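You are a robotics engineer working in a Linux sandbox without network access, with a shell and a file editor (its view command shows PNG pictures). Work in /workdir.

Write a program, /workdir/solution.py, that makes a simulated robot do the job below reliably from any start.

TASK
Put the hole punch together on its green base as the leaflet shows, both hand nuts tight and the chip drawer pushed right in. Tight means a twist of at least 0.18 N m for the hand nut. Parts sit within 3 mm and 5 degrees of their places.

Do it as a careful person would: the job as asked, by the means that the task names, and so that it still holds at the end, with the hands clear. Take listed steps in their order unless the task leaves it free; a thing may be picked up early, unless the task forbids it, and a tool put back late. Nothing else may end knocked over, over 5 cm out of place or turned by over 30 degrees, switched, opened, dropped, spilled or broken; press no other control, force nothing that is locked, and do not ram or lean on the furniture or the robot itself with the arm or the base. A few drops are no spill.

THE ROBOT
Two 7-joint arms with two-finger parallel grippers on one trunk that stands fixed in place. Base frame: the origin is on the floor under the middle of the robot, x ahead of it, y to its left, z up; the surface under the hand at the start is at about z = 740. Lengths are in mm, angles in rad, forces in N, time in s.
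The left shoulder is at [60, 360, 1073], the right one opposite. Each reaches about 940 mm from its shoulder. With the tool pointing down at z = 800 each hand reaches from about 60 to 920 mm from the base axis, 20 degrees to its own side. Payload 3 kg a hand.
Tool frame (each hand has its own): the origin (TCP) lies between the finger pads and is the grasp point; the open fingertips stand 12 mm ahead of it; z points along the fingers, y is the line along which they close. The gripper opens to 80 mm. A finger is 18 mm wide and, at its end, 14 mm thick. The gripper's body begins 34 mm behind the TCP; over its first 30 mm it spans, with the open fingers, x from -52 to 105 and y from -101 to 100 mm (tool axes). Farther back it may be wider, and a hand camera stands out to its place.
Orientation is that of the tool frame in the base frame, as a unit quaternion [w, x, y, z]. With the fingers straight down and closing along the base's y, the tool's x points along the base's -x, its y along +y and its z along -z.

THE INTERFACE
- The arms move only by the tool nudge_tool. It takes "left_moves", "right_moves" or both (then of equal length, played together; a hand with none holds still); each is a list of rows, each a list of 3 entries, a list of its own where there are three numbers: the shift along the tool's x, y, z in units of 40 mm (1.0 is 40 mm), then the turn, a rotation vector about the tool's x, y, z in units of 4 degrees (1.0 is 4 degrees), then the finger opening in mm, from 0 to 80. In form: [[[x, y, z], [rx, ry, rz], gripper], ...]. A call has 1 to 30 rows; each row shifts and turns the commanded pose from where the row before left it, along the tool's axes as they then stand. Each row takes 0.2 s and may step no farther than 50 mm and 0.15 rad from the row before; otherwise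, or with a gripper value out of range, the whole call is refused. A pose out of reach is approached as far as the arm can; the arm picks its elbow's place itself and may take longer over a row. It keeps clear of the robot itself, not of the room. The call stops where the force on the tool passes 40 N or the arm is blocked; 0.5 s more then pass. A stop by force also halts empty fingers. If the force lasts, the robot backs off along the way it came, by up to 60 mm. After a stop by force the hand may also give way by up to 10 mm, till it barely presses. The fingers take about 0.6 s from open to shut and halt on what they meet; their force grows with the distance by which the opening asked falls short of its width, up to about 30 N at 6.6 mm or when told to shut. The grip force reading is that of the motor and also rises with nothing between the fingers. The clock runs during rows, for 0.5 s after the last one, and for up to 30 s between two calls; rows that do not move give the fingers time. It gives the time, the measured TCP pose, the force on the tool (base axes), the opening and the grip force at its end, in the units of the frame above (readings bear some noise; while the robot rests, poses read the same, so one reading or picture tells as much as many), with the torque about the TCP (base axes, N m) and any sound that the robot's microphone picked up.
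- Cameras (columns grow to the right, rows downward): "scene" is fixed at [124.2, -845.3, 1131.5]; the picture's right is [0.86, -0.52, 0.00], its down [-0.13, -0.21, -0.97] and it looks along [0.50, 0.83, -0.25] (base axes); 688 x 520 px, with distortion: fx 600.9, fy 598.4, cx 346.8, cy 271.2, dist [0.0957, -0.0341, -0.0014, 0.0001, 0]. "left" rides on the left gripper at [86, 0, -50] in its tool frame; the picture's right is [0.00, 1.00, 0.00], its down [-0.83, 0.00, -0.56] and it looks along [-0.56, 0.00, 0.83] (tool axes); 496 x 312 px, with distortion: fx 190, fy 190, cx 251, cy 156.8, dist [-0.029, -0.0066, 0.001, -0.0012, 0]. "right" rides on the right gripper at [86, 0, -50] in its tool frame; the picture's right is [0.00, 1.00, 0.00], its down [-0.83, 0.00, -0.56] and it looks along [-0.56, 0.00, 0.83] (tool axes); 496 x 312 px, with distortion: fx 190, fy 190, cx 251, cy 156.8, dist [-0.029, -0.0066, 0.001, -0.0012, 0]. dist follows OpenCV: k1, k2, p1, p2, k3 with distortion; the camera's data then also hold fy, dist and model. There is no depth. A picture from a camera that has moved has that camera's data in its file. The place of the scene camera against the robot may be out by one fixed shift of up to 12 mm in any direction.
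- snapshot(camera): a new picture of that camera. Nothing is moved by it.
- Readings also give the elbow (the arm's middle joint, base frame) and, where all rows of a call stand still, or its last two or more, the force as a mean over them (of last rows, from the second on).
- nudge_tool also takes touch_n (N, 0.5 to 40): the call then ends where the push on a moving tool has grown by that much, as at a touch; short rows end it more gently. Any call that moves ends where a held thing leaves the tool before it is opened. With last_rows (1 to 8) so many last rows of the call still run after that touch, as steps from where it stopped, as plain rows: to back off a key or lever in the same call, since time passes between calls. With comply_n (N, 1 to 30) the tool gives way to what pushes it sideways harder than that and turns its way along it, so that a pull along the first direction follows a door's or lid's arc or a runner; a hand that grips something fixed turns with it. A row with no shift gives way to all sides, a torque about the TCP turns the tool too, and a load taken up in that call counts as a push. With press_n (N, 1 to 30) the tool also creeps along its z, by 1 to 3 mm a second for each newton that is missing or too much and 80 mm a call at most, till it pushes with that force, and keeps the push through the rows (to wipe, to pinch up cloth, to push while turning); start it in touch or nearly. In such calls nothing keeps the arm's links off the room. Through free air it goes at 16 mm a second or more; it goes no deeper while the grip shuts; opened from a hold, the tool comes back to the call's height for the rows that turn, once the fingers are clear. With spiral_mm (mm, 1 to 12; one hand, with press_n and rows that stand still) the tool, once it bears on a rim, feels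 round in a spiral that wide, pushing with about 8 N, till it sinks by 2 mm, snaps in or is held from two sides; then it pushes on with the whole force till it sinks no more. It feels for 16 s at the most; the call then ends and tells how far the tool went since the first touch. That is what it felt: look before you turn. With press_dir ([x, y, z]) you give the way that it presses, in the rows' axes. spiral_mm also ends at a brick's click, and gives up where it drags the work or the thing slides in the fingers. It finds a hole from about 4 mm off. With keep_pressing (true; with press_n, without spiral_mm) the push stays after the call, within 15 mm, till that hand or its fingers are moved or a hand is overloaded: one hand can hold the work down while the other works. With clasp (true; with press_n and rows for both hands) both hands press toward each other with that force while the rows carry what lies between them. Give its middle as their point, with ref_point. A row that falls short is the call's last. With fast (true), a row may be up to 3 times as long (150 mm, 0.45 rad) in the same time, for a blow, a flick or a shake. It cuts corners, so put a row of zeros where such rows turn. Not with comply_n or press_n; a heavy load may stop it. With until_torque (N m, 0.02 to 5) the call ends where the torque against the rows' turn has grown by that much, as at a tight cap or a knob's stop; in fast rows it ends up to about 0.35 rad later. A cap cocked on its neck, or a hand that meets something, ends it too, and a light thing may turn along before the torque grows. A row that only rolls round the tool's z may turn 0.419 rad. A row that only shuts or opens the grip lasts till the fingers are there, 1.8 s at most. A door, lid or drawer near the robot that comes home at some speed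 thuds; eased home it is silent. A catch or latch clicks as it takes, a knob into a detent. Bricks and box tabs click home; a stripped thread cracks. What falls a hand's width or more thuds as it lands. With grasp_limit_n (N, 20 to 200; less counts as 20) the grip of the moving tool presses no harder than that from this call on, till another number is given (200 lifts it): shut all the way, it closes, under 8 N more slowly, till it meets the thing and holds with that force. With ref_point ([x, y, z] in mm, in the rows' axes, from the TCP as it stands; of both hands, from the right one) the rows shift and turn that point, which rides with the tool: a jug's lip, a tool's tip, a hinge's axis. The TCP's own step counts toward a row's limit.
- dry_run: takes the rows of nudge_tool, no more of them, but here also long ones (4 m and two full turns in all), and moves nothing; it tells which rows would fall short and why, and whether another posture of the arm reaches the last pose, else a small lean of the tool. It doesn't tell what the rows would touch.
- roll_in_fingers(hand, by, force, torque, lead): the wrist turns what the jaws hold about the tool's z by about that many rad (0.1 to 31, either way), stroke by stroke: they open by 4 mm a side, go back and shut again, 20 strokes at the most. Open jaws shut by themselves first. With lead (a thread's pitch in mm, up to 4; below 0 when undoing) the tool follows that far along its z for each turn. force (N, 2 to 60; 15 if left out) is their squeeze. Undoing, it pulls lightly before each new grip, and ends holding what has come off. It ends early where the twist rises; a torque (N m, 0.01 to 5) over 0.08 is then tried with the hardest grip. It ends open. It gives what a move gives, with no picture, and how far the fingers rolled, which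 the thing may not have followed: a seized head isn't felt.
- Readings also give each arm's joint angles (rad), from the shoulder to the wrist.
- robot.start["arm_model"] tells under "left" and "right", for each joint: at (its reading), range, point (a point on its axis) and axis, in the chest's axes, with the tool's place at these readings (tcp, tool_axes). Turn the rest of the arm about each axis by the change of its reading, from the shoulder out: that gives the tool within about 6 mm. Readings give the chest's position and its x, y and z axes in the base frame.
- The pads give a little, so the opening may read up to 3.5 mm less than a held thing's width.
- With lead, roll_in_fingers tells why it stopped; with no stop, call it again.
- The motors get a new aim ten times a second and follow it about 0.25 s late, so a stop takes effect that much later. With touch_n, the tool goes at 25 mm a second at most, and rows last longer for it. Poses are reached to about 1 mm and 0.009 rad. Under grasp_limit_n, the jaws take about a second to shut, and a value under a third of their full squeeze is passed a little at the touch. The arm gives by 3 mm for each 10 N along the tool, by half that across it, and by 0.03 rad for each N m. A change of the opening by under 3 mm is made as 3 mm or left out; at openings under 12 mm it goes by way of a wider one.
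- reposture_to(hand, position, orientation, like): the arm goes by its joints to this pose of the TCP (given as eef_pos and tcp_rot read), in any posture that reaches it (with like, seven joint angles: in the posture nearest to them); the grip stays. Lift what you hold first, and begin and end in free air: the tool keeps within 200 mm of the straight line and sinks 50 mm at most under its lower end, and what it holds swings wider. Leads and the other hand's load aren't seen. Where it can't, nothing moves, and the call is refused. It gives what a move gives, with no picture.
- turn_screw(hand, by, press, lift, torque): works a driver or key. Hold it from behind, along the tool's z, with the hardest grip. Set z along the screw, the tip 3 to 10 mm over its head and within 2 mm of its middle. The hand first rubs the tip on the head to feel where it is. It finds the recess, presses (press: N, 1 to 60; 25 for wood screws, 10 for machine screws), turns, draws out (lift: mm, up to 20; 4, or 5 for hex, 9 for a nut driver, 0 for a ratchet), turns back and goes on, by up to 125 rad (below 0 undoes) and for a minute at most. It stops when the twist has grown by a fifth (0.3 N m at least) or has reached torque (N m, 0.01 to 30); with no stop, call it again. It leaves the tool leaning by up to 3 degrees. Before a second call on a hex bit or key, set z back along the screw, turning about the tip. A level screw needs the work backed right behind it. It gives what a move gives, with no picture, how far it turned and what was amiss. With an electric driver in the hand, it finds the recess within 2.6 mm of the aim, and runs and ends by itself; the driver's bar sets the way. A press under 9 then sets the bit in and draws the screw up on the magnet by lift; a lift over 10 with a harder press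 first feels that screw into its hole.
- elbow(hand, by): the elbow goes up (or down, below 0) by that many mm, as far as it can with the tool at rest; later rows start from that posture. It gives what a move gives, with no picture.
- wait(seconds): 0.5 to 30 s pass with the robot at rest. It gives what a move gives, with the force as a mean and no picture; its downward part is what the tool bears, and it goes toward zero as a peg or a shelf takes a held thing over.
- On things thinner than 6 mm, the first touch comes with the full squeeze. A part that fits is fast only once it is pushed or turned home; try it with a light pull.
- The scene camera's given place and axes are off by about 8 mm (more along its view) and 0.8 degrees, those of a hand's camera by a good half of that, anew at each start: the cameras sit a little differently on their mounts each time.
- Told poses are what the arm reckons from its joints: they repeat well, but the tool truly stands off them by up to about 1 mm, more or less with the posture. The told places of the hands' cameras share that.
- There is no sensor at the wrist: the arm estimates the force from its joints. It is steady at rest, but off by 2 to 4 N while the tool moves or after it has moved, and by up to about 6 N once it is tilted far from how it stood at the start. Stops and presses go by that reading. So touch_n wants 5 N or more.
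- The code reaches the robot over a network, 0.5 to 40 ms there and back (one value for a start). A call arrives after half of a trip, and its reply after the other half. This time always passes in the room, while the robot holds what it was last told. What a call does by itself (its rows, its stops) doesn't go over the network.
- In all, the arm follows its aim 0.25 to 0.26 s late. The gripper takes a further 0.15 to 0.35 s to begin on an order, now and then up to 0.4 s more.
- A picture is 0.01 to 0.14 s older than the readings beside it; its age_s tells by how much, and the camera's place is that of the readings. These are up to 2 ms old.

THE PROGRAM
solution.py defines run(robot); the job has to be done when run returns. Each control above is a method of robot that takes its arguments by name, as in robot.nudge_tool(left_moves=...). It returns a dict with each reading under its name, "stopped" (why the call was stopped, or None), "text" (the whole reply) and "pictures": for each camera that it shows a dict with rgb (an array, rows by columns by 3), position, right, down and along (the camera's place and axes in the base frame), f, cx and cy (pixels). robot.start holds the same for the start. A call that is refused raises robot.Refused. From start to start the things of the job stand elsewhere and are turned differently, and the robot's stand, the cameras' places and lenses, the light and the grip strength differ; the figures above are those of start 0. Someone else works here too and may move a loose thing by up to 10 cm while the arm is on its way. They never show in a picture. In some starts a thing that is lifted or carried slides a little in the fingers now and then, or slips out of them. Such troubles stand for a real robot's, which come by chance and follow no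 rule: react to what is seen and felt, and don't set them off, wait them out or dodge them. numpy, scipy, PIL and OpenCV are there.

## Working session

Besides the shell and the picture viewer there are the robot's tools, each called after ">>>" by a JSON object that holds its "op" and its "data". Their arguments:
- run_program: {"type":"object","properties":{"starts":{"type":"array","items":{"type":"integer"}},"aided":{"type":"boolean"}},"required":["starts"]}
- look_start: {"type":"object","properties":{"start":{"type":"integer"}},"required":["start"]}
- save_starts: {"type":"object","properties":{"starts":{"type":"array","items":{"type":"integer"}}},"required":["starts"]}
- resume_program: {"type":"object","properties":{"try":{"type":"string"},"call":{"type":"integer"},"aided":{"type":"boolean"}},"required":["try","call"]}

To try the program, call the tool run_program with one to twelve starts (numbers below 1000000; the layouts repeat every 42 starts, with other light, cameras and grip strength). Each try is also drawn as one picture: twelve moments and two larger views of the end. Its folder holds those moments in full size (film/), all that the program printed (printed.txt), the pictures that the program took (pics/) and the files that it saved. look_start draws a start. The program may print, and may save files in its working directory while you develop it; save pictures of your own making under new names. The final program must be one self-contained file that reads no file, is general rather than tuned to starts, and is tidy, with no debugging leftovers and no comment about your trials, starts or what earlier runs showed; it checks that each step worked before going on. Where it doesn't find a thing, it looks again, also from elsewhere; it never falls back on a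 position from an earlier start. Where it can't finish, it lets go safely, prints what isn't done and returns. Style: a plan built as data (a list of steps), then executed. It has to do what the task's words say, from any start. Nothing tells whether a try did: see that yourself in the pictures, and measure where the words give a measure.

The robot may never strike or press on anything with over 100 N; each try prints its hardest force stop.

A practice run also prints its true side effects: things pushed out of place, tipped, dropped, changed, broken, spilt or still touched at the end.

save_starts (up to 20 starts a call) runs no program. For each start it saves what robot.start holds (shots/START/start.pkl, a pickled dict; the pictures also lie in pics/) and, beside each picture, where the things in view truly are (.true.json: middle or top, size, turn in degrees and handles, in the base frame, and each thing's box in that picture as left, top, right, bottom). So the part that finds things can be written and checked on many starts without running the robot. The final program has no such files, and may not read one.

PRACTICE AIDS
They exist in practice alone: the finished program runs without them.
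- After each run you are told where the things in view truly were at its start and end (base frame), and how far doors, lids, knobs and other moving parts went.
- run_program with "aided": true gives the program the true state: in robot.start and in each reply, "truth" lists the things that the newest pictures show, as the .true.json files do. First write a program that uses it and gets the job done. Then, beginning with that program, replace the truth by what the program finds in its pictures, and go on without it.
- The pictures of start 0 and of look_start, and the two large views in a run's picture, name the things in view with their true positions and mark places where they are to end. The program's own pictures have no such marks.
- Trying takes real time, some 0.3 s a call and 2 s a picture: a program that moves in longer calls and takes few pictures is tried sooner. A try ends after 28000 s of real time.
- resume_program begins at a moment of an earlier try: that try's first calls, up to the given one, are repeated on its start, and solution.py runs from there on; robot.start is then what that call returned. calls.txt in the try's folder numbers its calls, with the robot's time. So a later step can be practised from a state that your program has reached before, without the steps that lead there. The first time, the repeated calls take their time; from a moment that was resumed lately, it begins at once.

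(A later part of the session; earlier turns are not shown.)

```bash
cd /workdir && sed -n 170,410p runs/033_start0/notes.txt | grep -vE "stroke|reposture" | sed 's/array//g; s/  */ /g' | cut -c1-190
```

```text
279 STEP stand a spring in each counterbore
279 MOVE spring fit left [768.2 191. 752.8] -> [669.9 83.6 793. ] w 12 24.0 24.0 cost 0 0 0
281 refit spring 0.48 [768.4 191.1 752.9] [0.2 0.1 0.1] tilt 0
283 at grip [-0.2 -1.1 0.1] 
284 width 10.5 [-0.1 -1.7 1.5]
287 in hand 0.27 [ 0.1 -0.1 0.2] [-0. 0. 0.]
287 correction 0.36 [-0.2 0.4 -0.6]
287 off [-0.8 0.8 -0.4] 0.0
289 in hand 0.29 [0.2 0. 0.2] [-0. 0. 0.]
289 correction 0.36 [ 0.1 0.5 -0.3]
289 off [0. 0.3 0.3] 0.0
289 TRUE [669.0, 84.0, 814.0] est [669.9 83.8 813.4] yaw 11.0 tilt 0
290 insert 7.6 of 8.0 [ 0.4 0.2 -7.6] [ 0.9 -2.1 2.1] 
293 sits spring 0.40 [670.2 84.6 806.3] [0.3 1. 0.3] tilt 1
293 TRUE [670.0, 85.0, 806.0] est [669.9 83.6 806. ] yaw 10.0 tilt 0
298 sits spring 0.34 [669.7 84.1 805.7] [-0.2 0.5 -0.3] tilt 0
298 MOVE spring fit left [500.5 -84.9 752.8] -> [669.9 115.6 793. ] w 12 24.0 24.0 cost 0 0 0
301 refit spring 0.57 [500.9 -85. 752.9] [ 0.3 -0.1 0. ] tilt 0
303 at grip [-0.9 0.1 -0.6] 
304 width 11.1 [-1.4 0.7 1.4]
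308 in hand 0.44 [ 0.2 -0. 0.2] [ 0. 0. -0.]
308 correction 0.35 [0.5 0.9 0.2]
308 off [ 0.6 0.8 -0.1] 0.4
310 in hand 0.43 [ 0.2 -0. 0.3] [-0.1 0. 0. ]
310 correction 0.36 [0.5 0.9 0.2]
310 off [-0.1 0.2 -0.1] 0.3
310 TRUE [671.0, 117.0, 815.0] est [670.5 116.3 814.3] yaw 22.0 tilt 1
311 insert 8.3 of 8.0 [ 0. -0.3 -8.3] [0.3 0.3 2.3] 
314 sits spring 0.30 [670.6 115.4 807.8] [ 0.7 -0.2 1.8] tilt 0
314 TRUE [671.0, 117.0, 806.0] est [669.9 115.6 806. ] yaw 22.0 tilt 0
318 sits spring 0.37 [669.2 84.3 805.8] [-0.7 0.6 -0.2] tilt 0
318 sits spring 0.38 [670.4 116.9 805.7] [ 0.5 1.3 -0.3] tilt 0
318 MOVE spring fit right [ 800.7 -190.1 752.9] -> [669.9 51.6 793. ] w 12 24.0 24.0 cost 3 0 1
320 travel True [ 802.9 -193.3 815. ] [ 800.7 -190.1 814.9]
321 refit spring 0.70 [ 800.9 -189.9 752.9] [0.1 0.2 0. ] tilt 0
323 at grip [ 0.3 0.4 -0.4] 
324 width 10.3 [ 0. -1.5 0.7]
327 in hand 0.66 [0.1 0.1 0. ] [ 0.3 0.1 -0.3]
327 correction 0.36 [ 0.6 0.4 -0.1]
327 off [1. 1.1 0.4] 0.6
329 in hand 0.66 [0.1 0. 0. ] [ 0.4 0.1 -0.3]
329 correction 0.35 [ 0.3 0.7 -0.1]
329 off [-0.2 -0.2 -0. ] 0.2
329 TRUE [671.0, 53.0, 814.0] est [670.2 52.5 813.9] yaw 96.0 tilt 1
330 insert 7.2 of 8.0 [ 0.2 -0.2 -7.2] [ 0.3 -1.8 1.5] 
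333 sits spring 0.49 [670.1 51.6 807.2] [ 0.3 -0. 1.2] tilt 0
333 TRUE [671.0, 53.0, 806.0] est [669.9 51.6 806. ] yaw 96.0 tilt 0
338 sits spring 0.37 [669.5 84.2 805.5] [-0.3 0.6 -0.5] tilt 0
338 sits spring 0.35 [670.3 116.9 805.9] [ 0.3 1.3 -0.1] tilt 1
338 sits spring 0.40 [670. 52.8 806.5] [0.1 1.1 0.5] tilt 0
338 MOVE spring fit left [ 544. -119.2 752.8] -> [670. 147.6 793. ] w 12 24.0 20.0 cost 1 0 4
340 refit spring 0.62 [ 543.9 -119.6 752.9] [-0. -0.4 0.1] tilt 0
342 at grip [0.3 0.2 0.4] 
343 width 10.5 [-2. -0.5 2. ]
348 in hand 0.43 [ 0.4 -0.3 0.5] [ 0.2 0. -0.2]
348 correction 0.40 [0.2 0.5 0.2]
348 off [ 1.1 2.1 -0.4] 0.2
350 in hand 0.45 [ 0.4 -0.3 0.4] [ 0.1 0. -0.1]
350 correction 0.47 [0.2 0.7 0.1]
350 off [0.1 0. 0.1] 0.2
350 TRUE [670.0, 149.0, 814.0] est [670.1 148.4 814. ] yaw -7.0 tilt 0
351 insert 8.0 of 8.0 [ 0. 0. -8.] [-1.6 0.9 1.1] 
354 sits spring 0.26 [670.1 147.9 806.5] [0.2 0.3 0.5] tilt 0
354 TRUE [671.0, 148.0, 806.0] est [670. 147.6 806. ] yaw -7.0 tilt 0
358 sits spring 0.30 [669.1 84.1 806.7] [-0.8 0.5 0.7] tilt 1
358 sits spring 0.42 [670.4 116.7 806.1] [0.5 1.1 0.1] tilt 1
358 sits spring 0.35 [669.7 52.8 807.2] [-0.1 1.1 1.2] tilt 0
358 sits spring 0.42 [669.5 147.9 806.5] [-0.5 0.3 0.5] tilt 1
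358 STEP put a pin through each spring
358 MOVE pin fit right [435.8 -35.5 745.5] -> [669.9 115.6 779. ] w 14 26.0 26.0 cost 1 0 2
361 refit pin 0.40 [435.9 -35.1 745.3] [ 0.2 0.3 -0.2] tilt 84
363 at grip [-0.5 0.3 0.2] 
364 width 12.8 [1.9 0.9 2.3]
369 in hand 0.32 FREE(0.15) [ 4.5 -1.9 -2.7] [ 1.4 2.3 -0.9]
369 off [2.3 5.6 1.1] 3.0
370 off [-0.1 0. 0.4] 0.2
370 TRUE [671.0, 115.0, 848.0] est [669.9 115.5 847.3] yaw 134.0 tilt 1
371 insert 5.5 of 34.0 [ 0.2 0.8 -5.5] [ 0.4 -1.4 1.6] the force on the tool changed by as much as was asked; the 
372 get rid
378 refit pin 0.45 [453.8 -70. 745.3] [-1.1 5. -3.4] tilt 84
378 TRUE [454.0, -69.0, 745.0] est [453.8 -70. 745.3] yaw 117.0 tilt 84
383 sits spring 0.24 [669.7 83.9 805.9] [-0.2 0.2 -0.1] tilt 0
383 sits spring 0.31 [670.9 116.7 806.1] [0.9 1. 0.1] tilt 1
383 sits spring 0.41 [670.4 52.2 806. ] [0.6 0.6 0. ] tilt 0
383 sits spring 0.37 [670.1 147.8 806.2] [0.2 0.1 0.2] tilt 1
383 MOVE pin fit left [479.4 171.9 745.3] -> [669.9 83.6 779. ] w 14 26.0 26.0 cost 1 0 1
385 refit pin 0.46 [478.8 172.2 745.3] [-0.6 0.2 0. ] tilt 84
387 at grip [-0. -0.1 0.1] 
388 width 12.6 [-2.1 -0.9 2.5]
391 in hand 0.11 [ 0. 0.2 -0. ] [-0.3 0. 0.3]
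391 off [-0.6 -0.3 0.1] 0.2
392 off [-0.4 0. -0. ] 0.2
392 TRUE [671.0, 84.0, 848.0] est [670.3 83.6 847.7] yaw 15.0 tilt 0
393 insert 34.1 of 34.0 [ -0.2 -0.7 -34.1] [-2.1 -0.9 2.1] 
396 sits pin 0.17 [670.5 83.8 803.1] [ 0.6 0.1 -0.5] tilt 1
396 TRUE [670.0, 85.0, 804.0] est [669.9 83.6 803.6] yaw 15.0 tilt 0
400 sits spring 0.21 [669.8 83.6 806. ] [-0.1 0. 0. ] tilt 0
400 sits spring 0.33 [670.5 116.6 806.1] [0.6 1. 0.1] tilt 0
400 sits spring 0.40 [670.1 52.5 806.3] [0.3 0.9 0.3] tilt 1
400 sits spring 0.42 [669.8 147.9 806.2] [-0.2 0.2 0.2] tilt 1
400 sits pin 0.30 [669.8 84.2 803.9] [-0.1 0.6 0.3] tilt 1
400 MOVE pin fit right [434.7 51.9 745.3] -> [669.9 115.6 779. ] w 14 26.0 26.0 cost 1 1 1
403 refit pin 0.47 [434.7 51.9 745.3] [-0.1 -0. -0. ] tilt 84
405 at grip [ 0.3 0.4 -0.6] 
406 width 12.6 [ 0.7 -2.3 1.3]
409 in hand 0.22 [ 0.2 -0.1 0.2] [-0.1 0. 0.1]
409 off [-0.5 1.6 -0.3] 0.4
410 off [-0.1 -0.2 0.3] 0.1
410 TRUE [670.0, 116.0, 848.0] est [669.9 115.9 847.3] yaw 147.0 tilt 0
411 insert 34.0 of 34.0 [ 0.2 0. -34. ] [ 0.9 0.2 -0.1] 
414 sits pin 0.48 [670.4 116. 803.7] [0.5 0.3 0. ] tilt 0
414 TRUE [670.0, 116.0, 804.0] est [669.9 115.6 803.6] yaw 148.0 tilt 0
416 travel True [632.6 83.6 878.6] [633.6 82.6 882.4]
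419 sits spring 0.25 [669.4 83.9 806. ] [-0.5 0.2 -0. ] tilt 0
419 sits spring 0.20 [670.1 116.3 806. ] [0.1 0.6 0. ] tilt 0
419 sits spring 0.40 [669.8 52.6 806.5] [-0. 1. 0.5] tilt 0
419 sits spring 0.41 [669.6 148.1 806.7] [-0.4 0.4 0.7] tilt 1
419 sits pin 0.26 [669.9 84.4 803.8] [0. 0.8 0.2] tilt 1
419 sits pin 0.27 [670. 115.5 804. ] [ 0. -0.2 0.3] tilt 1
419 MOVE pin fit right [453.8 -70. 745.3] -> [669.9 51.6 779. ] w 14 26.0 26.0 cost 1 0 1
422 refit pin 0.49 [453.8 -69.8 745.3] [-0. 0.2 -0. ] tilt 84
424 at grip [ 0.5 -0.1 0.5] 
425 width 12.6 [-1. 1.9 4.2]
430 in hand 0.30 FREE(0.18) [1.7 0.9 2.3] [-0.9 -0.1 0.9]
430 off [ 0.1 -0.2 1.7] 1.1
431 off [-0.8 0.6 -0.2] 0.2
432 off [ 0.2 -0.2 0.1] 0.3
432 TRUE [669.0, 51.0, 851.0] est [669.6 51.8 847.6] yaw 120.0 tilt 1
433 insert 33.7 of 34.0 [ 0. 0. -33.7] [ 1.2 -1.2 3. ] 
436 sits pin 0.04 [668.9 51.7 803.1] [-1. 0.1 -0.5] tilt 1
436 look_around [669.6 51.9 813.9]
449 refit press bar 0.21 [540.7 88.3 758.9] [ 0.3 -0.6 -0. ] tilt 0
449 refit pin 0.21 [508.3 -5.3 745.4] [-1. -0.9 -0. ] tilt 84
449 refit pin 0.02 [671.4 52. 804.2] [1.5 0.4 0.6] tilt 1
449 sits pin 0.00 [670. 147.6 802.9] [-0. -0. -0.7] tilt 0
449 sits pin 0.02 [671.1 51.9 804.4] [1.2 0.3 0.7] tilt 1
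449 found pin 1 (0, 8) (([838., 95., 774.]), 0.02)
449 found pin 1 (28, 34, 57) (([667., 127., 821.]), 0.08)
449 TRUE [510.0, -4.0, 745.0] est [508.3 -5.3 745.4] yaw -114.0 tilt 84
453 sits spring 0.17 [669.6 84.6 806. ] [-0.3 0.9 -0. ] tilt 1
453 sits spring 0.25 [670.4 116.2 806. ] [0.5 0.6 0. ] tilt 0
453 sits spring 0.01 [669.5 51.6 805.2] [-0.4 -0. -0.8] tilt 0
453 sits spring 0.51 [669.8 147.9 806.3] [-0.2 0.2 0.3] tilt 1
453 sits pin 0.25 [669.9 86.2 804.1] [0. 2.6 0.5] tilt 2
453 sits pin 0.31 [669.9 115.5 804.1] [ 0. -0.2 0.4] tilt 1
459 sits spring 0.03 [671.3 52.2 806.2] [1.5 0.5 0.2] tilt 2
459 refit press bar 0.23 [540.7 88.5 759.1] [-0.1 0.2 0.1] tilt 0
459 sits spring 0.03 [671.3 52.2 806.2] [1.5 0.5 0.2] tilt 2
459 found spring 1 (0, 8)
459 found spring 1 (28, 34, 57)
459 found pin 1 (0, 8) (([850., 124., 760.]), 0.08)
459 found pin 1 (28, 34, 57) (([680., 40., 800.]), 0.07)
459 look_for spring
493 refit pin 0.38 [509.2 -4.1 745.4] [ 0.9 1.2 -0. ] tilt 84
493 refit press bar 0.30 [540.4 88.9 758.9] [-0.2 0.4 -0.2] tilt 0
493 sits spring 0.04 [670. 52. 805.8] [ 0.2 0.3 -0.2] tilt 1
493 found spring 1 (0, 8)
493 found spring 1 (28, 34, 57) (([677., 58., 801.]), 0.06)
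493 found pin 1 (0, 8) (([625., 649., 772.]), 0.05)
493 found pin 1 (28, 34, 57) (([675., 74., 824.]), 0.08)
493 look_for spring
495 travel True [445.4 148.3 893.5] [448. 147.5 891.7]
525 refit chip drawer 0.50 [ 798.3 -330.1 747.9] [ 0.2 -0.1 -0.1] tilt 0
525 refit pin 0.39 [509.1 -4.2 745.2] [-0.1 -0.1 -0.1] tilt 84
525 refit press bar 0.32 [540.4 88.9 758.9] [-0.1 -0. 0. ] tilt 0
525 sits spring 0.04 [670.1 51.8 805.7] [ 0.2 0.2 -0.3] tilt 1
525 found spring 1 (0, 8)
525 found spring 1 (28, 34, 57) (([673., 59., 803.]), 0.06)
525 found pin 1 (0, 8) (([677., 619., 753.]), 0.1)
525 look_for spring
557 refit chip drawer 0.56 [ 798.1 -329.7 748. ] [-0.2 0.4 0.1] tilt 0
557 refit pin 0.44 [509.5 -4.3 745.2] [ 0.3 -0.2 -0. ] tilt 84
557 refit press bar 0.31 [540.4 88.8 758.9] [ 0. -0.1 -0. ] tilt 0
557 sits spring 0.04 [670.3 51.2 804.8] [ 0.5 -0.4 -1.2] tilt 1
557 found spring 1 (0, 8)
557 found spring 1 (28, 34, 57) (([671., 59., 803.]), 0.09)
557 look_around [670.6 58.6 802.8]
563 refit pin 0.23 [508. -5.6 745.4] [-1.4 -1.3 0.2] tilt 84
563 refit press bar 0.19 [540.6 88.4 759. ] [ 0.2 -0.4 0.1] tilt 0
563 sits spring 0.02 [671. 51.8 806.1] [1.2 0.1 0.1] tilt 2
563 found spring 1 (0, 8)
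563 found spring 1 (28, 34, 57) (([670., 59., 802.]), 0.07)
563 look_for spring
597 refit pin 0.36 [509.4 -4.3 745.3] [ 1.3 1.3 -0.1] tilt 84
597 refit press bar 0.29 [540.4 88.8 758.9] [-0.2 0.4 -0.1] tilt 0
597 sits spring 0.05 [669.9 51.9 806.1] [0. 0.3 0.1] tilt 1
597 found spring 1 (0, 8)
597 found spring 1 (28, 34, 57)
597 look_for spring
629 refit chip drawer 0.51 [ 798.1 -330. 747.9] [-0.1 -0.3 -0.1] tilt 0
629 refit pin 0.34 [509.4 -4.3 745.3] [ 0. -0. -0.] tilt 84
629 refit press bar 0.31 [540.5 88.8 758.9] [ 0.1 -0. -0. ] tilt 0
629 sits spring 0.05 [669.9 51.9 806. ] [ 0.1 0.3 -0. ] tilt 1
629 found spring 1 (0, 8)
629 found spring 1 (28, 34, 57)
629 look_for spring
661 refit chip drawer 0.56 [ 798.3 -329.5 748. ] [0.2 0.5 0.1] tilt 0
661 refit pin 0.38 [509.1 -4.4 745.2] [-0.3 -0.1 -0.1] tilt 84
661 refit press bar 0.30 [540.6 88.7 758.8] [ 0. -0.1 -0.1] tilt 0
661 sits spring 0.04 [670.3 51.2 804.9] [ 0.4 -0.4 -1.1] tilt 1
661 found spring 1 (0, 8)
661 found spring 1 (28, 34, 57) (([671., 60., 803.]), 0.08)
661 look_around [671.1 59.6 803.1]
667 refit pin 0.22 [508.9 -4.6 745.4] [-0.2 -0.2 0.2] tilt 84
667 refit press bar 0.18 [540.9 88.6 759. ] [ 0.3 -0.1 0.2] tilt 0
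667 sits spring 0.03 [670.9 51.9 805.8] [ 1.1 0.3 -0.2] tilt 2
667 found spring 1 (0, 8)
667 found spring 1 (28, 34, 57) (([670., 59., 802.]), 0.07)
667 look_for spring
699 refit pin 0.38 [509.4 -4.5 745.3] [ 0.5 0.2 -0. ] tilt 84
699 refit press bar 0.29 [540.5 88.7 758.9] [-0.4 0.2 -0.1] tilt 0
699 sits spring 0.04 [670. 51.9 805.6] [ 0.1 0.3 -0.4] tilt 1
699 found spring 1 (0, 8)
699 found spring 1 (28, 34, 57) (([672., 58., 803.]), 0.11)
699 look_for spring
733 refit chip drawer 0.51 [ 798. -329.9 747.9] [-0.3 -0.4 -0.1] tilt 0
733 refit pin 0.38 [509.5 -4.4 745.4] [0. 0.1 0. ] tilt 84
733 refit press bar 0.31 [540.4 88.8 758.9] [-0. 0.1 0. ] tilt 0
733 sits spring 0.04 [670. 52. 805.6] [ 0.1 0.3 -0.4] tilt 1
733 found spring 1 (0, 8)
733 found spring 1 (28, 34, 57) (([672., 60., 804.]), 0.06)
733 look_for spring
771 refit chip drawer 0.58 [ 798. -329.6 748. ] [0.1 0.3 0.1] tilt 0
771 refit pin 0.41 [509.5 -4.7 745.3] [ 0.1 -0.3 -0.1] tilt 84
771 refit press bar 0.30 [540.4 88.7 758.9] [ 0. -0.1 -0. ] tilt 0
771 sits spring 0.03 [670.2 51.1 806.5] [ 0.4 -0.5 0.5] tilt 1
771 found spring 1 (0, 8)
771 found spring 1 (28, 34, 57) (([671., 60., 803.]), 0.09)
771 UNFINISHED no spring was found in a place where it can be taken
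772 END real 1762 s, in calls 1248 s
```

```bash
cd /workdir && cat src/60_steps.py src/70_motion.py
```

```text
# ---------------------------------------------------------------- the leaflet

@dataclass
class Step:
    """One step of the plan. Seats are places in the frame of the base.

    A part comes in along 'way', lined up with the part 'on'. It first meets that part 'mouth' short of its
    seat, where it must be within 'play' of its line. The rim of its tightest hole lies 'rim' beyond the mouth.
    It gets so many tries for each grip, is pushed with 'force' (N) at most, and is let go 'drop' short of its seat.
    Without 'by_sight' the picture taken at the mouth is too poor for more than telling a large slide in the fingers.
    """
    words: str
    action: str
    kind: Kind = None
    seats: tuple = ()
    on: Kind = BASE
    mouth: float = 0.0
    rim: float = 0.0
    drop: float = 0.0
    play: float = 0.6
    way: tuple = (0, 0, -1)
    tries: int = 2
    force: float = 8.0
    by_sight: bool = True


PLAN = [
    Step("find the base and the parts", "survey"),
    Step("lay the die plate over the studs", "fit", DIE, [(0, 0, 28)], mouth=42),
    Step("drop a spacer on each stud", "fit", SPACER, [(x, y, 34) for x, y in STUDS], mouth=36),
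    Step("move parts away that the punch would shut in", "make_room"),
    Step("set the guide block on the spacers", "fit", GUIDE, [(0, 0, 39)], mouth=31),
    Step("start a hand nut on each stud", "fit", NUT, [(x, y, 64) for x, y in STUDS], mouth=6),
    Step("turn both hand nuts tight", "tighten", NUT, [(x, y, 57) for x, y in STUDS]),
    Step("stand a spring in each counterbore", "fit", SPRING, [(x, y, 53) for x, y in ROW], GUIDE, mouth=4),
    Step("put a pin through each spring", "fit", PIN, [(x, y, 39) for x, y in ROW], GUIDE, mouth=40,
         rim=26, drop=10, tries=1, by_sight=False),
    Step("slip the press bar over the posts", "fit", BAR, [(0, -10, 88)], GUIDE, mouth=21),
    Step("start the chip drawer in its slot", "fit", DRAWER, [(0, -52, 1.7)],
         mouth=40, play=0.8, way=(0, 1, 0), tries=1, force=14, by_sight=False),
    Step("push the chip drawer right in", "push_home", DRAWER, [(0, -22, 2)]),
]
FITTING = {step.kind: step for step in PLAN if step.action == "fit"}
STOCK = {BOARD: 1, DIE: 1, GUIDE: 1, REST: 1, BAR: 1, DRAWER: 1, NUT: 2, SPACER: 2, SPRING: 4, PIN: 4}


def kinds_before(kind):
    return list(itertools.takewhile(lambda other: other is not kind, FITTING))


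class Unfinished(Exception):
    """The job cannot go on."""


class Bench:
    """What stands on the table, and the choice of the next thing to move."""

    def __init__(self, hands):
        self.hands, self.base = hands, None
        self.things, self.seated = [], []

    def loose(self, *kinds):
        return [thing for thing in self.things if thing.kind in (kinds or FITTING) and thing not in self.seated]

    def without(self, *things):
        return [thing for thing in self.things if thing not in things]

    def replace(self, old, new):
        self.things = self.without(old) + ([new] if new else [])
        self.seated = [thing for thing in self.seated if thing is not old]

    def enter_seated(self, old, kind, seat):
        self.replace(old, Thing(kind, seat))
        self.seated.append(self.things[-1])

    def doubted(self, thing):
        """Whether the hands have missed a loose thing so often that it may be something else."""
        misses = [miss for hand in self.hands for miss in hand.misses if np.linalg.norm(miss[:3, 3] - thing.middle) < 35]
        return len(misses) > 1 and thing in self.loose()

    def seats(self, step):
        return [self.base.pose @ shift(*seat) for seat in step.seats]

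    def free_seats(self, step):
        taken = [thing.pose for thing in self.seated if thing.kind is step.kind]
        return [seat for seat in self.seats(step) if all(abs((inverse(seat) @ pose)[0, 3]) > 10 for pose in taken)]

    def fitting(self, thing, relief):
        """The best way to put the thing straight into a free seat. Inner seats go first, for their room."""
        step = FITTING[thing.kind]
        seats = self.free_seats(step)
        innermost = min(distance(seat, self.base.pose) for seat in seats)
        goals = [likes_of(step.kind, seat) for seat in seats if distance(seat, self.base.pose) < innermost + 1]
        return transfer(self.hands, thing, np.concatenate(goals), relief, ("fit",), step.drop)

    def at_its_turn(self, thing):
        """The relief as it will be when the thing is to be fitted."""
        earlier = kinds_before(thing.kind)
        built = [Thing(kind, seat) for kind in earlier for seat in self.free_seats(FITTING[kind])]
        return Relief(self.without(*self.loose(*earlier, thing.kind)) + built)

    def moving_aside(self, thing, others, freeing=None):
        """The best way to bring the thing to a place from which it can be fitted, and the cost of it all.

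        With 'freeing' it must also leave room to take that other thing.
        """
        relief, later = Relief(others), self.at_its_turn(thing)

        def onward(moved):
            blocked = freeing and not self.can_take(freeing, [other for other in others if other is not freeing] + [moved])
            return cost_of(self.fitting(moved, later)) + 99 * bool(blocked)

        options = []
        for tilt in [tilt for tilt in thing.kind.lies if tilt == thing.kind.lies[0] or tilt == 90]:
            options.append(lift_aside(self.hands, thing, tilt, self.base, relief, onward))
            if options[-1][0] < 25:
                return options[-1]
        return min(*options, drag_aside(self.hands, thing, relief, onward), key=lambda pair: pair[0])

    def can_take(self, thing, others):
        thing, relief = squared(thing), Relief(others)
        return any(stances(self.hands, rolls_of(thing) @ hold.tool, hold.width, relief)
                   for hold in holds(thing.kind, round(thing.tilt), ("fit", "lift")))

    def next_move(self, step):
        """A loose part of this step, or one that is in its way; how to move it; and whether that fits it."""
        parts = self.loose(step.kind)
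        ways = [self.fitting(part, Relief(self.without(part))) for part in parts]
        options = [(cost_of(way), part, way, True) for part, way in zip(parts, ways)]
        for part in parts if min(map(cost_of, ways)) > 8 else ():
            cost, way = self.moving_aside(part, self.without(part))
            options.append((cost + 3, part, way, False))
            for other in neighbours(part, self.loose()) if min(option[0] for option in options) > 12 else ():
                if self.can_take(part, self.without(part, other)) and not self.can_take(part, self.without(part)):
                    cost, way = self.moving_aside(other, self.without(other), freeing=part)
                    options.append((cost + 6, other, way, False))
        cost, *best = min(options, key=lambda option: option[0])
        return best if cost < 99 else None

    def early_move(self, part):
        """A way to move the part aside now, if it would be hard to take once the punch has grown."""
        later = cost_of(self.fitting(part, self.at_its_turn(part)))
        cost, way = self.moving_aside(part, self.without(part)) if later > 6 else (0, None)
        return way if cost + 3 < later else None


# ---------------------------------------------------------------- getting about and looking

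# Places of the camera: to the right of the base, behind it and above the table; then yaw and lean.
SURVEY = {
    "right": [(20, -200, 220, 0, 20), (0, -100, 170, 0, -15), (100, 0, 190, 80, 5), (20, 110, 220, 170, 22),
              (300, 30, 230, 90, 15), (250, -200, 220, 0, 20), (430, -170, 250, 0, 20), (330, 60, 240, -60, 10)],
    "left": [(-20, -200, 220, 0, 20), (0, -100, 170, 0, -15), (-100, 0, 190, -80, 5), (-20, 110, 220, -170, 22),
             (-300, 30, 230, -90, 15), (-250, -200, 230, 0, 15), (-200, 0, 240, 60, 10)],
}
AROUND = [(0, -90, 210, 0, -5), (90, 20, 200, 80, 0), (-90, 20, 200, -80, 0)]
FRONT = [(45, -140, 175, 15, -15), (-45, -140, 175, -15, -15)]
PERCHES = (28, 34, 57)
LEAST_SUPPORT = 0.11


class Scout(Bench):
    """Moves the hands about the table and keeps track of what is on it."""

    def __init__(self, hands):
        super().__init__(hands)
        self.just_seen = []

    def drawn_in(self, hand, pose):
        """A pose high up and well within reach, in the same direction from the shoulder."""
        out = (pose[:3, 3] - hand.arm.shoulder) * [1, 1, 0]
        return placed(pose, hand.arm.shoulder * [1, 1, 0] + unit(out) * 480 + Z * max(1000, pose[2, 3]))

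    def glide(self, hand, target, joints, points, relief):
        """Goes over everything to the target if the arm gets there in about that posture; else gives None."""
        for winding in (0, 1, -1):
            path = arch(hand.pose, target, points, relief, winding)
            passed = hand.arm.track(hand.joints, path)
            if passed is not None and (joints is None or np.abs(passed[-1] - joints).max() < 0.7) \
                    and relief.room(forearms(hand.arm, passed)).min() > 0:
                return hand.follow(path)
        return None

    def travel(self, hand, target, joints=None):
        """Takes a hand and its load to the target, with the other hand out of the way; tells whether it got there."""
        for other in self.hands:
            if other is not hand:
                self.park(other)
        return self.go(hand, target, joints)

    def go(self, hand, target, joints=None):
        points = np.concatenate([BODY, fingers(hand.width), fingers(max(hand.opening, hand.width)),
                                 *([apply(hand.load.pose, hand.load.kind.points)] if hand.load else [])])
        relief = Relief(self.things)
        joints = hand.arm.postures(target[None])[0][0] if joints is None else joints
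        arrived = self.glide(hand, target, joints, points, relief)
        if arrived is None:
            note("reposture", hand.side, hand.joints, joints)  #D
            if self.glide(hand, self.drawn_in(hand, hand.pose), None, points, relief) is None:
                hand.rise(max(10, 950 - hand.pose[2, 3]))
            halfway = self.drawn_in(hand, target)
            way_in = hand.arm.track(joints, interpolate(target, halfway, 35))
            hand.reposture(halfway, joints if way_in is None else way_in[-1])
            arrived = not hand.stopped and self.glide(hand, target, None, points, relief)
        if not arrived or distance(hand.pose, target) > 3: note("travel", arrived, hand.stopped, hand.pose[:3, 3], target[:3, 3])  #D
        return bool(arrived) and distance(hand.pose, target) < 8

    def park(self, hand):
        parked = shift(380, np.sign(hand.arm.shoulder[1]) * 480, 1080) @ DOWN
        if distance(hand.pose, parked) > 40:
            self.go(hand, parked)

    def look_from(self, hand, centre, places):
        """Pictures from places around a point of the table, as near to them as the arm gets."""
        views, relief, hand.opening = [], Relief(self.things), 80.0
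        for right, back, height, yaw, lean in places:
            tool = shift(centre[0] + back, centre[1] - right, TABLE + height) @ spin(Z, yaw) @ spin(Y, lean) @ DOWN
            tool = tool @ shift(*-hand.mount[:3, 3])
            inward = unit((hand.arm.shoulder - tool[:3, 3]) * [1, 1, 0])
            tools = np.array([shift(*inward * way) @ tool for way in range(0, 300, 15)])
            tools[:, 2, 3] += (relief.shortfall(spread_over(tools, np.r_[BODY, fingers(80)]))[:, -1] + 15).clip(0)
            joints, slack = hand.arm.postures(tools)
            usable = np.flatnonzero((slack > 0.12) & (relief.room(forearms(hand.arm, joints)) == len(MARGINS)))
            if len(usable) and self.travel(hand, tools[usable[0]], joints[usable[0]]):
                views.append(hand.look())
        return views

    def look_all_over(self, centre):
        return [view for hand in reversed(self.hands) for view in self.look_from(hand, centre, SURVEY[hand.side])]

    def whole_table(self):
        return Area(self.base.pose[:3, 3] - [330, 570, 0], self.base.pose[:3, 3] + [300, 560, 0])

    def find_base(self, views):
        """The base, as well as cameras that aren't calibrated yet can tell, with its slot toward the robot."""
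        guessed = guesses(BASE, views, Area((350, -450), (950, 450)), [], 3, BASE.lifts)
        found = [confirm(guess, views, [], (8, 8, 0, 0, 0, 5)) for guess in guessed]
        if not found:
            return None
        pose = max(found, key=lambda base: base.support).pose
        pose[2, 3] = TABLE
        return Thing(BASE, pose if pose[0, 1] > 0 else pose @ spin(Z, 180))

    def survey(self, _step):
        views = [hand.look() for hand in self.hands]
        for _ in range(3):
            guess = self.find_base(views)
            centre = guess.middle if guess else np.array([620, 0, TABLE])
            views = self.look_all_over(centre)
            for hand in self.hands:
                hand.learn_table([view for view in views if view.hand is hand])
            guess = self.find_base(views)
            if guess and np.linalg.norm((guess.middle - centre)[:2]) < 40:
                self.base = calibrate(guess, views)
                note("base", self.base.pose[:3, 3], bearing(self.base.pose[:3, 0]), self.base.support)  #D
                if self.base.support > 0.2:
                    self.things = [self.base]
                    return self.take_stock(views, self.whole_table(), first=True)
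        raise Unfinished("the green base was not found")

    def refit(self, thing, views, others, spread=(2, 2, 0.7, 2, 2, 4), least=LEAST_SUPPORT):
        """The thing where the views show it now, or None if it is no longer about there."""
        seen = rested(confirm(thing, views, others, spread), views, others)
        note("  refit", thing.kind.name, "%.2f" % seen.support, seen.middle, seen.middle - thing.middle, "tilt %.0f" % seen.tilt)  #D
        return seen if seen.support > least else None

    def sits(self, kind, seat, views, others, least=LEAST_SUPPORT):
        """Whether the views show a thing of that kind in the seat."""
        seen = confirm(Thing(kind, seat), views, others, (1, 1, 1.5, 1.5, 1.5, 1), (6, 3, 2))
        note("  sits", kind.name, "%.2f" % seen.support, seen.middle, seen.middle - apply(seat, kind.middle), "tilt %.0f" % seen.tilt)  #D
        return seen.support > least and np.linalg.norm(seen.middle - apply(seat, kind.middle)) < 2.8 and seen.tilt < 7

    def shown(self, thing, views):
        """How many times over the nearer views show the thing."""
        blockers = solids_of(neighbours(thing, self.things))
        return sum(visible_points(thing, view, blockers)[1] for view in views
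                   if np.linalg.norm(thing.middle - view.camera[:3, 3]) < 330)

    def missing(self, kind):
        return STOCK[kind] - sum(thing.kind is kind and not self.doubted(thing) for thing in self.things)

    def take_stock(self, views, area, first=False, least=LEAST_SUPPORT):
        """Checks the loose things that the views show well, and looks in the area for all that are missing."""
        before = list(self.things)
        for thing in self.loose():
            if self.shown(thing, views) > 1.2:
                self.replace(thing, self.refit(thing, views, self.without(thing), least=0.7 * least))
        for kind in STOCK:
            if first and kind is NUT:
                self.things += find_clutter(views, area, self.things)
            if kind in FITTING and not first and not any(self.free_seats(FITTING[other]) for other in kinds_before(kind)):
                self.look_at_seats(FITTING[kind], views, least)
            on_base = Area(self.base.middle - [50, 115, 0], self.base.middle + [50, 115, 0])
            for where, lifts in [(area, kind.lifts)] + [(on_base, PERCHES)] * (kind in FITTING and not first):
                if self.missing(kind) > 0:
                    found = search(kind, views, where, self.things, self.missing(kind), lifts)
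                    note("  found", kind.name, self.missing(kind), lifts, *[(t.middle.round(), round(t.support, 2)) for t in found])  #D
                    self.things += [thing for thing in found if thing.support > least]
        self.just_seen = self.without(*before)

    def look_at_seats(self, step, views, least):
        """Takes note of parts that sit in seats thought to be free."""
        for seat in self.free_seats(step):
            there = next((thing for thing in self.loose(step.kind) if np.linalg.norm(thing.middle - apply(seat, step.kind.middle)) < 8), None)
            if (there or self.missing(step.kind) > 0) and self.sits(step.kind, seat, views, self.without(there), least):
                self.enter_seated(there, step.kind, seat)

    def nearest_hand(self, point):
        return min(self.hands, key=lambda hand: np.linalg.norm(hand.arm.shoulder - point))

    def look_around(self, point, places=AROUND, forget=None):
        note("look_around", point)  #D
        views = self.look_from(self.nearest_hand(point), point, places)
        self.replace(forget, None)
        self.take_stock(views, Area(point - 170, point + 170))

    def look_afresh(self, thing):
        """Looks for a thing around its place as if it had never been seen."""
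        self.look_around(thing.middle, forget=thing)

    def look_for(self, kind):
        """Looks all over the table for a missing part, from ever other places and with ever less doubt."""
        views = []
        for offset, least in (((0, 0, 0), LEAST_SUPPORT), ((-90, 70, 0), 0.08), ((40, -80, 0), 0.055)):
            note("look_for", kind.name)  #D
            views += self.look_all_over(self.base.middle + offset)
            self.take_stock(views, self.whole_table(), least=least)
            if self.missing(kind) <= 0 or not all(map(self.doubted, self.loose(kind))):
                break

    def check_row(self):
        """Looks at the springs and pins from the front; those that are gone from their seats are looked for."""
        covered = any(thing.kind is BAR for thing in self.seated)
        views, fallen = [], [thing for thing in self.seated if thing.kind in (SPRING, PIN) and not covered]
        for places in (FRONT, AROUND):
            if fallen:
                views += self.look_from(self.nearest_hand(self.base.middle), self.base.middle, places)
                fallen = [thing for thing in fallen if not self.sits(thing.kind, thing.pose, views, self.without(thing), 0.07)]
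        for thing in fallen:
            self.replace(thing, None)
        if fallen:
            self.take_stock(views, Area(self.base.middle - 200, self.base.middle + 200))
```

```bash
cd /workdir && cat src/80_job.py
```

```text
# ---------------------------------------------------------------- the work

HOVER = 42.0
TOUCH = 8.0
STANDOFF = 4.0
THREAD_PITCH = 1.25
FREE_QUARTER_TURNS = 22
TIGHT_TORQUE = 0.35


class Job(Scout):
    """Carries out the steps of the plan."""

    def sight(self, thing, way):
        """Brings the hand over a thing. Gives the thing as it lies now, or None if it isn't about there."""
        hand, sure, self.just_seen = way.take.hand, thing in self.just_seen, []
        hand.opening = way.take.opening
        if not self.travel(hand, shift(z=HOVER) @ way.take.tool, way.take.joints):
            hand.misses.append(way.take.tool)
            return None
        views = [hand.look()]
        seen = self.refit(way.thing, views, self.without(thing))
        if seen and np.linalg.norm(seen.middle - thing.middle) < 5:
            return squared(seen)
        return way.thing if sure or self.shown(thing, views) < 0.3 else None

    def take(self, thing, way):
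        """Grips a thing, which becomes the hand's load if that works."""
        hand, hold, seen = way.take.hand, way.hold, self.sight(thing, way)
        if not seen:
            return self.look_afresh(thing)
        tool = seen.pose @ hold.tool
        if distance(tool, way.take.tool) > 1 and not stances([hand], shift(z=0.5) @ tool[None], hold.width, Relief(self.without(thing))):
            note("  no longer clear")  #D
            return self.replace(thing, seen)
        hand.follow([shift(z=24) @ tool] * 2)
        hand.follow([shift(z=height) @ tool for height in (22, 15, 8, 3, 0, 0)], touch_n=TOUCH)
        note("  at grip", hand.pose[:3, 3] - tool[:3, 3], hand.stopped[:20])  #D
        if distance(hand.pose, tool) < 2.5:
            slip = apply(inverse(tool), hand.pose[:3, 3]) * [1, 0, 1]
            hand.grip(0)
            note("  width", hand.width, hand.force)  #D
            if hold.width - 5 < hand.width < hold.width + 4 or hold.use == "lift" and hand.width > 2:
                hand.load = Thing(thing.kind, shift(*-slip) @ inverse(hold.tool))
                return self.replace(thing, None)
            hand.grip(way.take.opening)
        hand.misses.append(tool)
        hand.rise(HOVER)
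        return self.look_afresh(thing)

    def in_hand(self, load, view, by_sight):
        """The load as the view shows it between the fingers. How far off it is, a small one shows poorly."""
        now = Thing(load.kind, view.tool @ load.pose)
        others, grip = neighbours(now, self.things), view.tool @ shift(z=6)
        ray = placed(swing(Z, now.middle - view.camera[:3, 3]), grip[:3, 3])
        near = fit(now, [view], others, (1.2, 1.2, 0.2, 0.3, 0.3, 1.5), (6, 3, 2), ray)
        seen = likelier(near, fit(now, [view], others, (2, 0.5, 2, 1, 5, 1), (12, 8, 5, 3, 2), grip))
        note("  in hand %.2f" % seen.support, "" if seen is near else "FREE(%.2f)" % near.support, (inverse(view.tool) @ seen.pose)[:3, 3] - load.pose[:3, 3], turn_vector(inverse(view.tool) @ seen.pose @ inverse(load.pose)))  #D
        believed = seen.support > LEAST_SUPPORT and (by_sight or seen is not near)
        return Thing(load.kind, inverse(view.tool) @ seen.pose) if believed else load

    def correction(self, kind, view, point, *blockers):
        """How the part of the punch that the view shows near a point stands off its known place."""
        known = next(thing for thing in (self.base, *self.seated) if thing.kind is kind)
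        others = neighbours(known, self.things) + list(blockers)
        seen = fit(known, [view], others, (0.8, 0.8, 0.4, 0.1, 0.1, 0.3), (4, 2), shift(*point))
        note("  correction %.2f" % seen.support, apply(seen.pose @ inverse(known.pose), point) - point)  #D
        return seen.pose @ inverse(known.pose) if seen.support > LEAST_SUPPORT else np.eye(4)

    def line_up(self, hand, goal, step):
        """Brings the load to the goal by sight."""
        load, kind = hand.load, hand.load.kind
        lead = Z * 2 * kind.middle[2] * (goal[2, 2] < 0)
        marks = np.array([lead] if kind.round else [hole.pose[:3, 3] for hole in kind.holes] or kind.solids[0].corners)
        for attempt in range(6):
            if not hand.load:
                break
            if attempt < 1 + step.by_sight:
                view = hand.look()
                hand.load = self.in_hand(load, view, step.by_sight)
                held = Thing(kind, view.tool @ hand.load.pose)
                aim = self.correction(step.on, view, apply(goal, lead), held) @ goal if step.by_sight else goal
            now = hand.pose @ hand.load.pose
            if kind.round:
                aim = placed(swing(now[:3, 2], aim[:3, 2]) @ now, aim[:3, 3])
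            errors = apply(aim, marks) - apply(now, marks)
            note("  off", errors[np.linalg.norm(errors, axis=1).argmax()], "%.1f" % angle_between(now[:3, 2], aim[:3, 2]))  #D
            if np.hypot(*errors.T[:2]).max() < step.play * (1 + attempt / 6) and np.abs(errors[:, 2]).max() < 1 \
                    and angle_between(now[:3, 2], aim[:3, 2]) < 2.5:
                break
            hand.ease(aim @ inverse(hand.load.pose))

    def push_in(self, hand, step, depth):
        """Pushes the load straight in, and feels for the hole if it stops on its rim; tells whether it got in."""
        inward, start, rim = self.base.pose[:3, :3] @ step.way, hand.pose, STANDOFF + step.rim
        hand.follow([shift(*inward * way_in) @ start for way_in in (2, 4, 6, *np.arange(depth, 6.5, -4)[::-1], depth)], touch_n=step.force)
        gone = (hand.pose[:3, 3] - start[:3, 3]) @ inward
        note("  insert", "%.1f of %.1f" % (gone, depth), hand.pose[:3, 3] - start[:3, 3], hand.force, hand.stopped[30:90])  #D
        if hand.load and abs(gone - rim) < 2.3 and inward[2]:
            hand.feel_in(inward)
            gone = (hand.pose[:3, 3] - start[:3, 3]) @ inward
            note("  feel", "%.1f" % gone, hand.pose[:3, 3] - start[:3, 3], hand.force, hand.stopped[30:90])  #D
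        if gone > max(rim + 2.3, 0.8 * depth):
            return True
        hand.slide(shift(*-inward * gone) @ hand.pose, 5)
        return False

    def insert(self, hand, way):
        """Brings the load into its seat; tells whether it got in."""
        step = FITTING[way.thing.kind]
        depth = step.mouth + STANDOFF - (way.give.tool[2, 3] - (way.goal @ way.hold.tool)[2, 3])
        before = shift(*self.base.pose[:3, :3] @ step.way * -(step.mouth + STANDOFF)) @ way.goal
        if not self.travel(hand, before @ inverse(hand.load.pose), way.give.joints):
            return False
        for _ in range(step.tries):
            if hand.load:
                self.line_up(hand, before, step)
            if hand.load: truth(hand, step.kind, hand.pose @ hand.load.pose, way.goal)  #D
            if hand.load and self.push_in(hand, step, depth):
                return True
        return False

    def drag(self, hand, way):
        hand.rise(2)
        hand.slide(shift(*(way.goal - way.thing.pose)[:3, 3]) @ hand.pose, 8, touch_n=2 * TOUCH)
        return hand.rise(-2)

    def put_down(self, hand, stance):
        arrived = self.travel(hand, shift(z=22) @ stance.tool, stance.joints)
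        if arrived:
            hand.follow([shift(z=height) @ stance.tool for height in (15, 8, 3, 0, 0)], touch_n=TOUCH)
        return arrived

    def move(self, thing, way, fits):
        """Takes a thing to its seat or to another place, and sees where it ends."""
        note("MOVE", thing.kind.name, "fit" if fits else way.hold.use, way.take.hand.side, thing.middle, "->", way.goal[:3, 3], "w", way.hold.width, way.take.opening, way.give.opening, "cost %.0f %.0f %.0f" % (way.hold.cost, way.take.cost, way.give.cost))  #D
        hand = way.take.hand
        self.take(thing, way)
        if not hand.load:
            return
        if way.hold.use == "drag":
            done = self.drag(hand, way)
        else:
            done = hand.rise(HOVER) and hand.load and (self.insert(hand, way) if fits else self.put_down(hand, way.give))
        if not hand.load:
            hand.rise(HOVER)
            self.look_around(hand.pose[:3, 3])
        elif done:
            self.let_go(hand, way.give.opening, way.goal if fits else None)
        else:
            hand.misses.append(way.give.tool)
            self.get_rid_of(hand)
        if fits:
            self.check_row()

    def get_rid_of(self, hand):
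        """Puts the load down in a free place, from where it can be taken afresh."""
        note("get rid")  #D
        relief, kind, hold = Relief(self.things), hand.load.kind, Hold(inverse(hand.load.pose), hand.width, 0, "lift")
        hand.rise(15)
        for tilt, first in itertools.product(kind.lies[:2], (0, 60, 120)):
            places = free_places(kind, tilt, self.base, relief)[first:first + 60]
            stance = len(places) and stances([hand], letting_go(places, kind, hold), hold.width, relief).get(hand)
            if not hand.load or stance and self.put_down(hand, stance):
                break
        if hand.load:
            self.let_go(hand, min(hold.width + 14, 80), None)
        else:
            self.look_around(hand.pose[:3, 3])

    def let_go(self, hand, opening, seat):
        """Opens, draws back and looks where the load has ended."""
        left, hand.load = Thing(hand.load.kind, hand.pose @ hand.load.pose), None
        hand.grip(opening)
        hand.rise(HOVER)
        views = [hand.look()]
        if seat is not None and self.sits(left.kind, seat, views, self.things):
            self.enter_seated(None, left.kind, seat)
        elif seat is not None:
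            self.things.append(Thing(left.kind, seat))
            self.look_around(left.middle, FRONT + AROUND)
        elif seen := self.refit(left, views, self.things, (4, 4, 3, 4, 4, 8)):
            self.things.append(seen)
        else:
            self.things.append(left)
            self.look_afresh(left)
        truth(hand, left.kind, self.things[-1].pose, None)  #D

    def fit(self, step):
        """Fills the step's seats, after any earlier seats that have come free again."""
        dead_ends = 0
        for _ in range(8 + 5 * len(step.seats)):
            for kind in kinds_before(step.kind):
                if self.free_seats(FITTING[kind]):
                    self.fit(FITTING[kind])
            dump_state(self, self.number)  #D
            if not self.free_seats(step):
                return
            if all(map(self.doubted, self.loose(step.kind))):
                self.look_for(step.kind)
            choice = self.free_seats(step) and self.loose(step.kind) and self.next_move(step)
            if choice:
                self.move(*choice)
            elif self.free_seats(step):
                dead_ends += 1 if self.loose(step.kind) else 2
                if dead_ends > 2:
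                    raise Unfinished(f"no {step.kind.name} was found in a place where it can be taken")
                for part in self.loose(step.kind):
                    self.nearest_hand(part.middle).misses.append(part.pose)
                    self.look_afresh(part)
        raise Unfinished(f"a {step.kind.name} would not go in")

    def make_room(self, _step):
        for kind in (NUT, SPRING, PIN, BAR, DRAWER):
            for _ in range(2 * STOCK[kind]):
                choice = next(((part, way) for part in self.loose(kind) if (way := self.early_move(part))), None)
                if choice is None:
                    break
                self.move(*choice, fits=False)

    def tighten(self, step):
        for seat in self.seats(step):
            nut = min((thing for thing in self.seated if thing.kind is NUT), key=lambda nut: distance(nut.pose, seat))
            if not any(self.screw_down(nut, seat) for _ in range(2)):
                raise Unfinished("a hand nut would not go tight")
            self.enter_seated(nut, NUT, seat)

    def screw_down(self, nut, seat):
        """Turns a nut by quarter turns across the row, where the fingers clear the posts; tells whether it is tight."""
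        strokes = np.array([[seat @ shift(z=19) @ spin(Z, middle + side) @ DOWN for side in (45, 30, 0, -45)] for middle in (0, 180)])
        options = []
        for hand, stroke in itertools.product(self.hands, strokes):
            joints, slack = hand.arm.postures(stroke)
            merit = slack.min().clip(max=0.45) - np.linalg.norm(hand.arm.shoulder - seat[:3, 3]) / 2000
            options.append((merit - (np.ptp(joints[:, 6]) > 2), hand, stroke, joints))
        _, hand, stroke, joints = max(options, key=lambda option: option[0])
        hand.opening = 42.0
        if not self.travel(hand, shift(z=30) @ stroke[2], joints[2]):
            return False
        wide, narrow, across, _ = self.correction(BASE, hand.look(), seat[:3, 3]) @ stroke
        hand.slide(across, 8, touch_n=2 * TOUCH)
        for _ in range(FREE_QUARTER_TURNS):
            hand.roll_to(wide)
            hand.follow([wide, *(wide @ spin(Z, angle) for angle in range(0, 91, 15))], [hand.opening] + [0] * 7)
            note("  stroke", hand.width, hand.force, hand.torque[2], hand.stopped[:40])  #D
        held = 0
        for _ in range(16):
            hand.roll_to(narrow)
            hand.follow([narrow] * 2)
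            held = held + 1 if hand.twist(65, TIGHT_TORQUE, THREAD_PITCH) else 0
            note("  twist", held, "%.0f" % wrapped(heading(narrow) - heading(hand.pose)), hand.stopped[:60])  #D
            if held == 2:
                break
        hand.roll_to(across)
        hand.rise(HOVER)
        down = held == 2 and self.sits(NUT, seat, [hand.look()], self.without(nut), 0.04)
        return down or held == 2 and self.sits(NUT, seat, self.look_from(hand, seat[:3, 3], AROUND), self.without(nut), 0.04)

    def push_home(self, step):
        """Pushes on the end of the drawer's handle with shut fingers, harder if the drawer stays short."""
        seat = self.seats(step)[0]
        drawer = next(thing for thing in self.seated if thing.kind is DRAWER)
        inward = seat[:3, 1]
        ends = np.array([seat @ shift(0, -58, 15) @ spin(X, 10) @ spin(Z, yaw) @ DOWN for yaw in (90, 270)])
        options = stances(self.hands, ends, 2, Relief(self.without(drawer)))
        hand = min(options, key=lambda hand: options[hand].cost, default=self.nearest_hand(seat[:3, 3]))
        end = options[hand].tool if options else ends[0]
        note("push", options and options[hand].cost)  #D
        for force in (15, 25, 38):
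            hand.opening = 0.0
            if self.travel(hand, shift(*-inward * 42) @ end):
                hand.slide(shift(*inward * force / 3) @ end, 4, touch_n=force)
            short = (end[:3, 3] - hand.pose[:3, 3]) @ inward
            note("  pushed", short, hand.force, hand.stopped[:30])  #D
            hand.slide(shift(*-inward * 30) @ hand.pose, 15)
            hand.opening = 80.0
            hand.rise(HOVER)
            seen = fit(Thing(DRAWER, seat), [hand.look()], self.without(drawer), (2, 2, 0.5, 0.3, 0.3, 1))
            note("  drawer", seen.support, seen.pose[:3, 3] - seat[:3, 3])  #D
            truth(hand, DRAWER, seat, seat)  #D
            if short < 1.5 and seen.support > LEAST_SUPPORT and distance(seen.pose, seat) < 2.5:
                return self.enter_seated(drawer, DRAWER, seat)
        raise Unfinished("the chip drawer stays short of its place")

    def stand_clear(self):
        for hand in self.hands:
            if hand.load:
                self.get_rid_of(hand)
            self.park(hand)


def run(robot):
    job = Job([Hand(robot, side) for side in SIDES])
    first = load_state(job)  #D
    for number, step in enumerate(PLAN):
        if number < first: continue  #D
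        job.number = number  #D
        try:
            dump_state(job, number)  #D
            note("STEP", step.words)  #D
            getattr(job, step.action)(step)
        except (Unfinished, robot.Refused) as trouble:
            note("UNFINISHED", trouble)  #D
            print(f"Not done, because {trouble}:", "; ".join(step.words for step in PLAN[number:]))
            break
    job.stand_clear()
```

```bash
cd /workdir && export OMP_NUM_THREADS=1 OPENBLAS_NUM_THREADS=1 && cat look.py | head -40 && cat runs/033_start0/calls.txt | sed -n 420,440p | cut -c1-200 && python look.py 033_start0 z 422 430 436 438 440 451
```

```text
import sys,os,dev,numpy as np,cv2
if os.path.exists('v/a.png'): os.remove('v/a.png')
ims=[]
for a in sys.argv[1:]:
    if a in 'zf': mode=a; continue
    if '_' in a: L=dev.readlog('runs/'+a); continue
    i=int(a)
    while L[i][0]!='snapshot': i-=1
    n,k,r=L[i]; p=r['pictures'][k['camera']]['rgb']
    if mode=='z': p=cv2.resize(p[90:230,181:321],None,fx=2.5,fy=2.5,interpolation=cv2.INTER_CUBIC)
    else: p=p.copy()
    cv2.putText(p,str(i),(4,16),0,.6,(255,0,255),2); ims.append(p)
dev.tile(ims,4 if mode=='z' else 3,'v/a.png')
420 929.8 s nudge_tool
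421 929.8 s snapshot
422 930.9 s nudge_tool
423 932.7 s nudge_tool
424 934.2 s nudge_tool
425 935.4 s nudge_tool
426 938.6 s nudge_tool
427 942.5 s reposture_to
428 945.9 s nudge_tool
429 945.9 s snapshot
430 947.2 s nudge_tool
431 948.3 s nudge_tool
432 951.0 s nudge_tool
433 952.1 s nudge_tool
434 953.2 s nudge_tool
435 953.2 s snapshot
436 958.6 s nudge_tool
437 963.5 s nudge_tool
438 963.5 s snapshot
439 966.1 s nudge_tool
440 966.1 s snapshot
```

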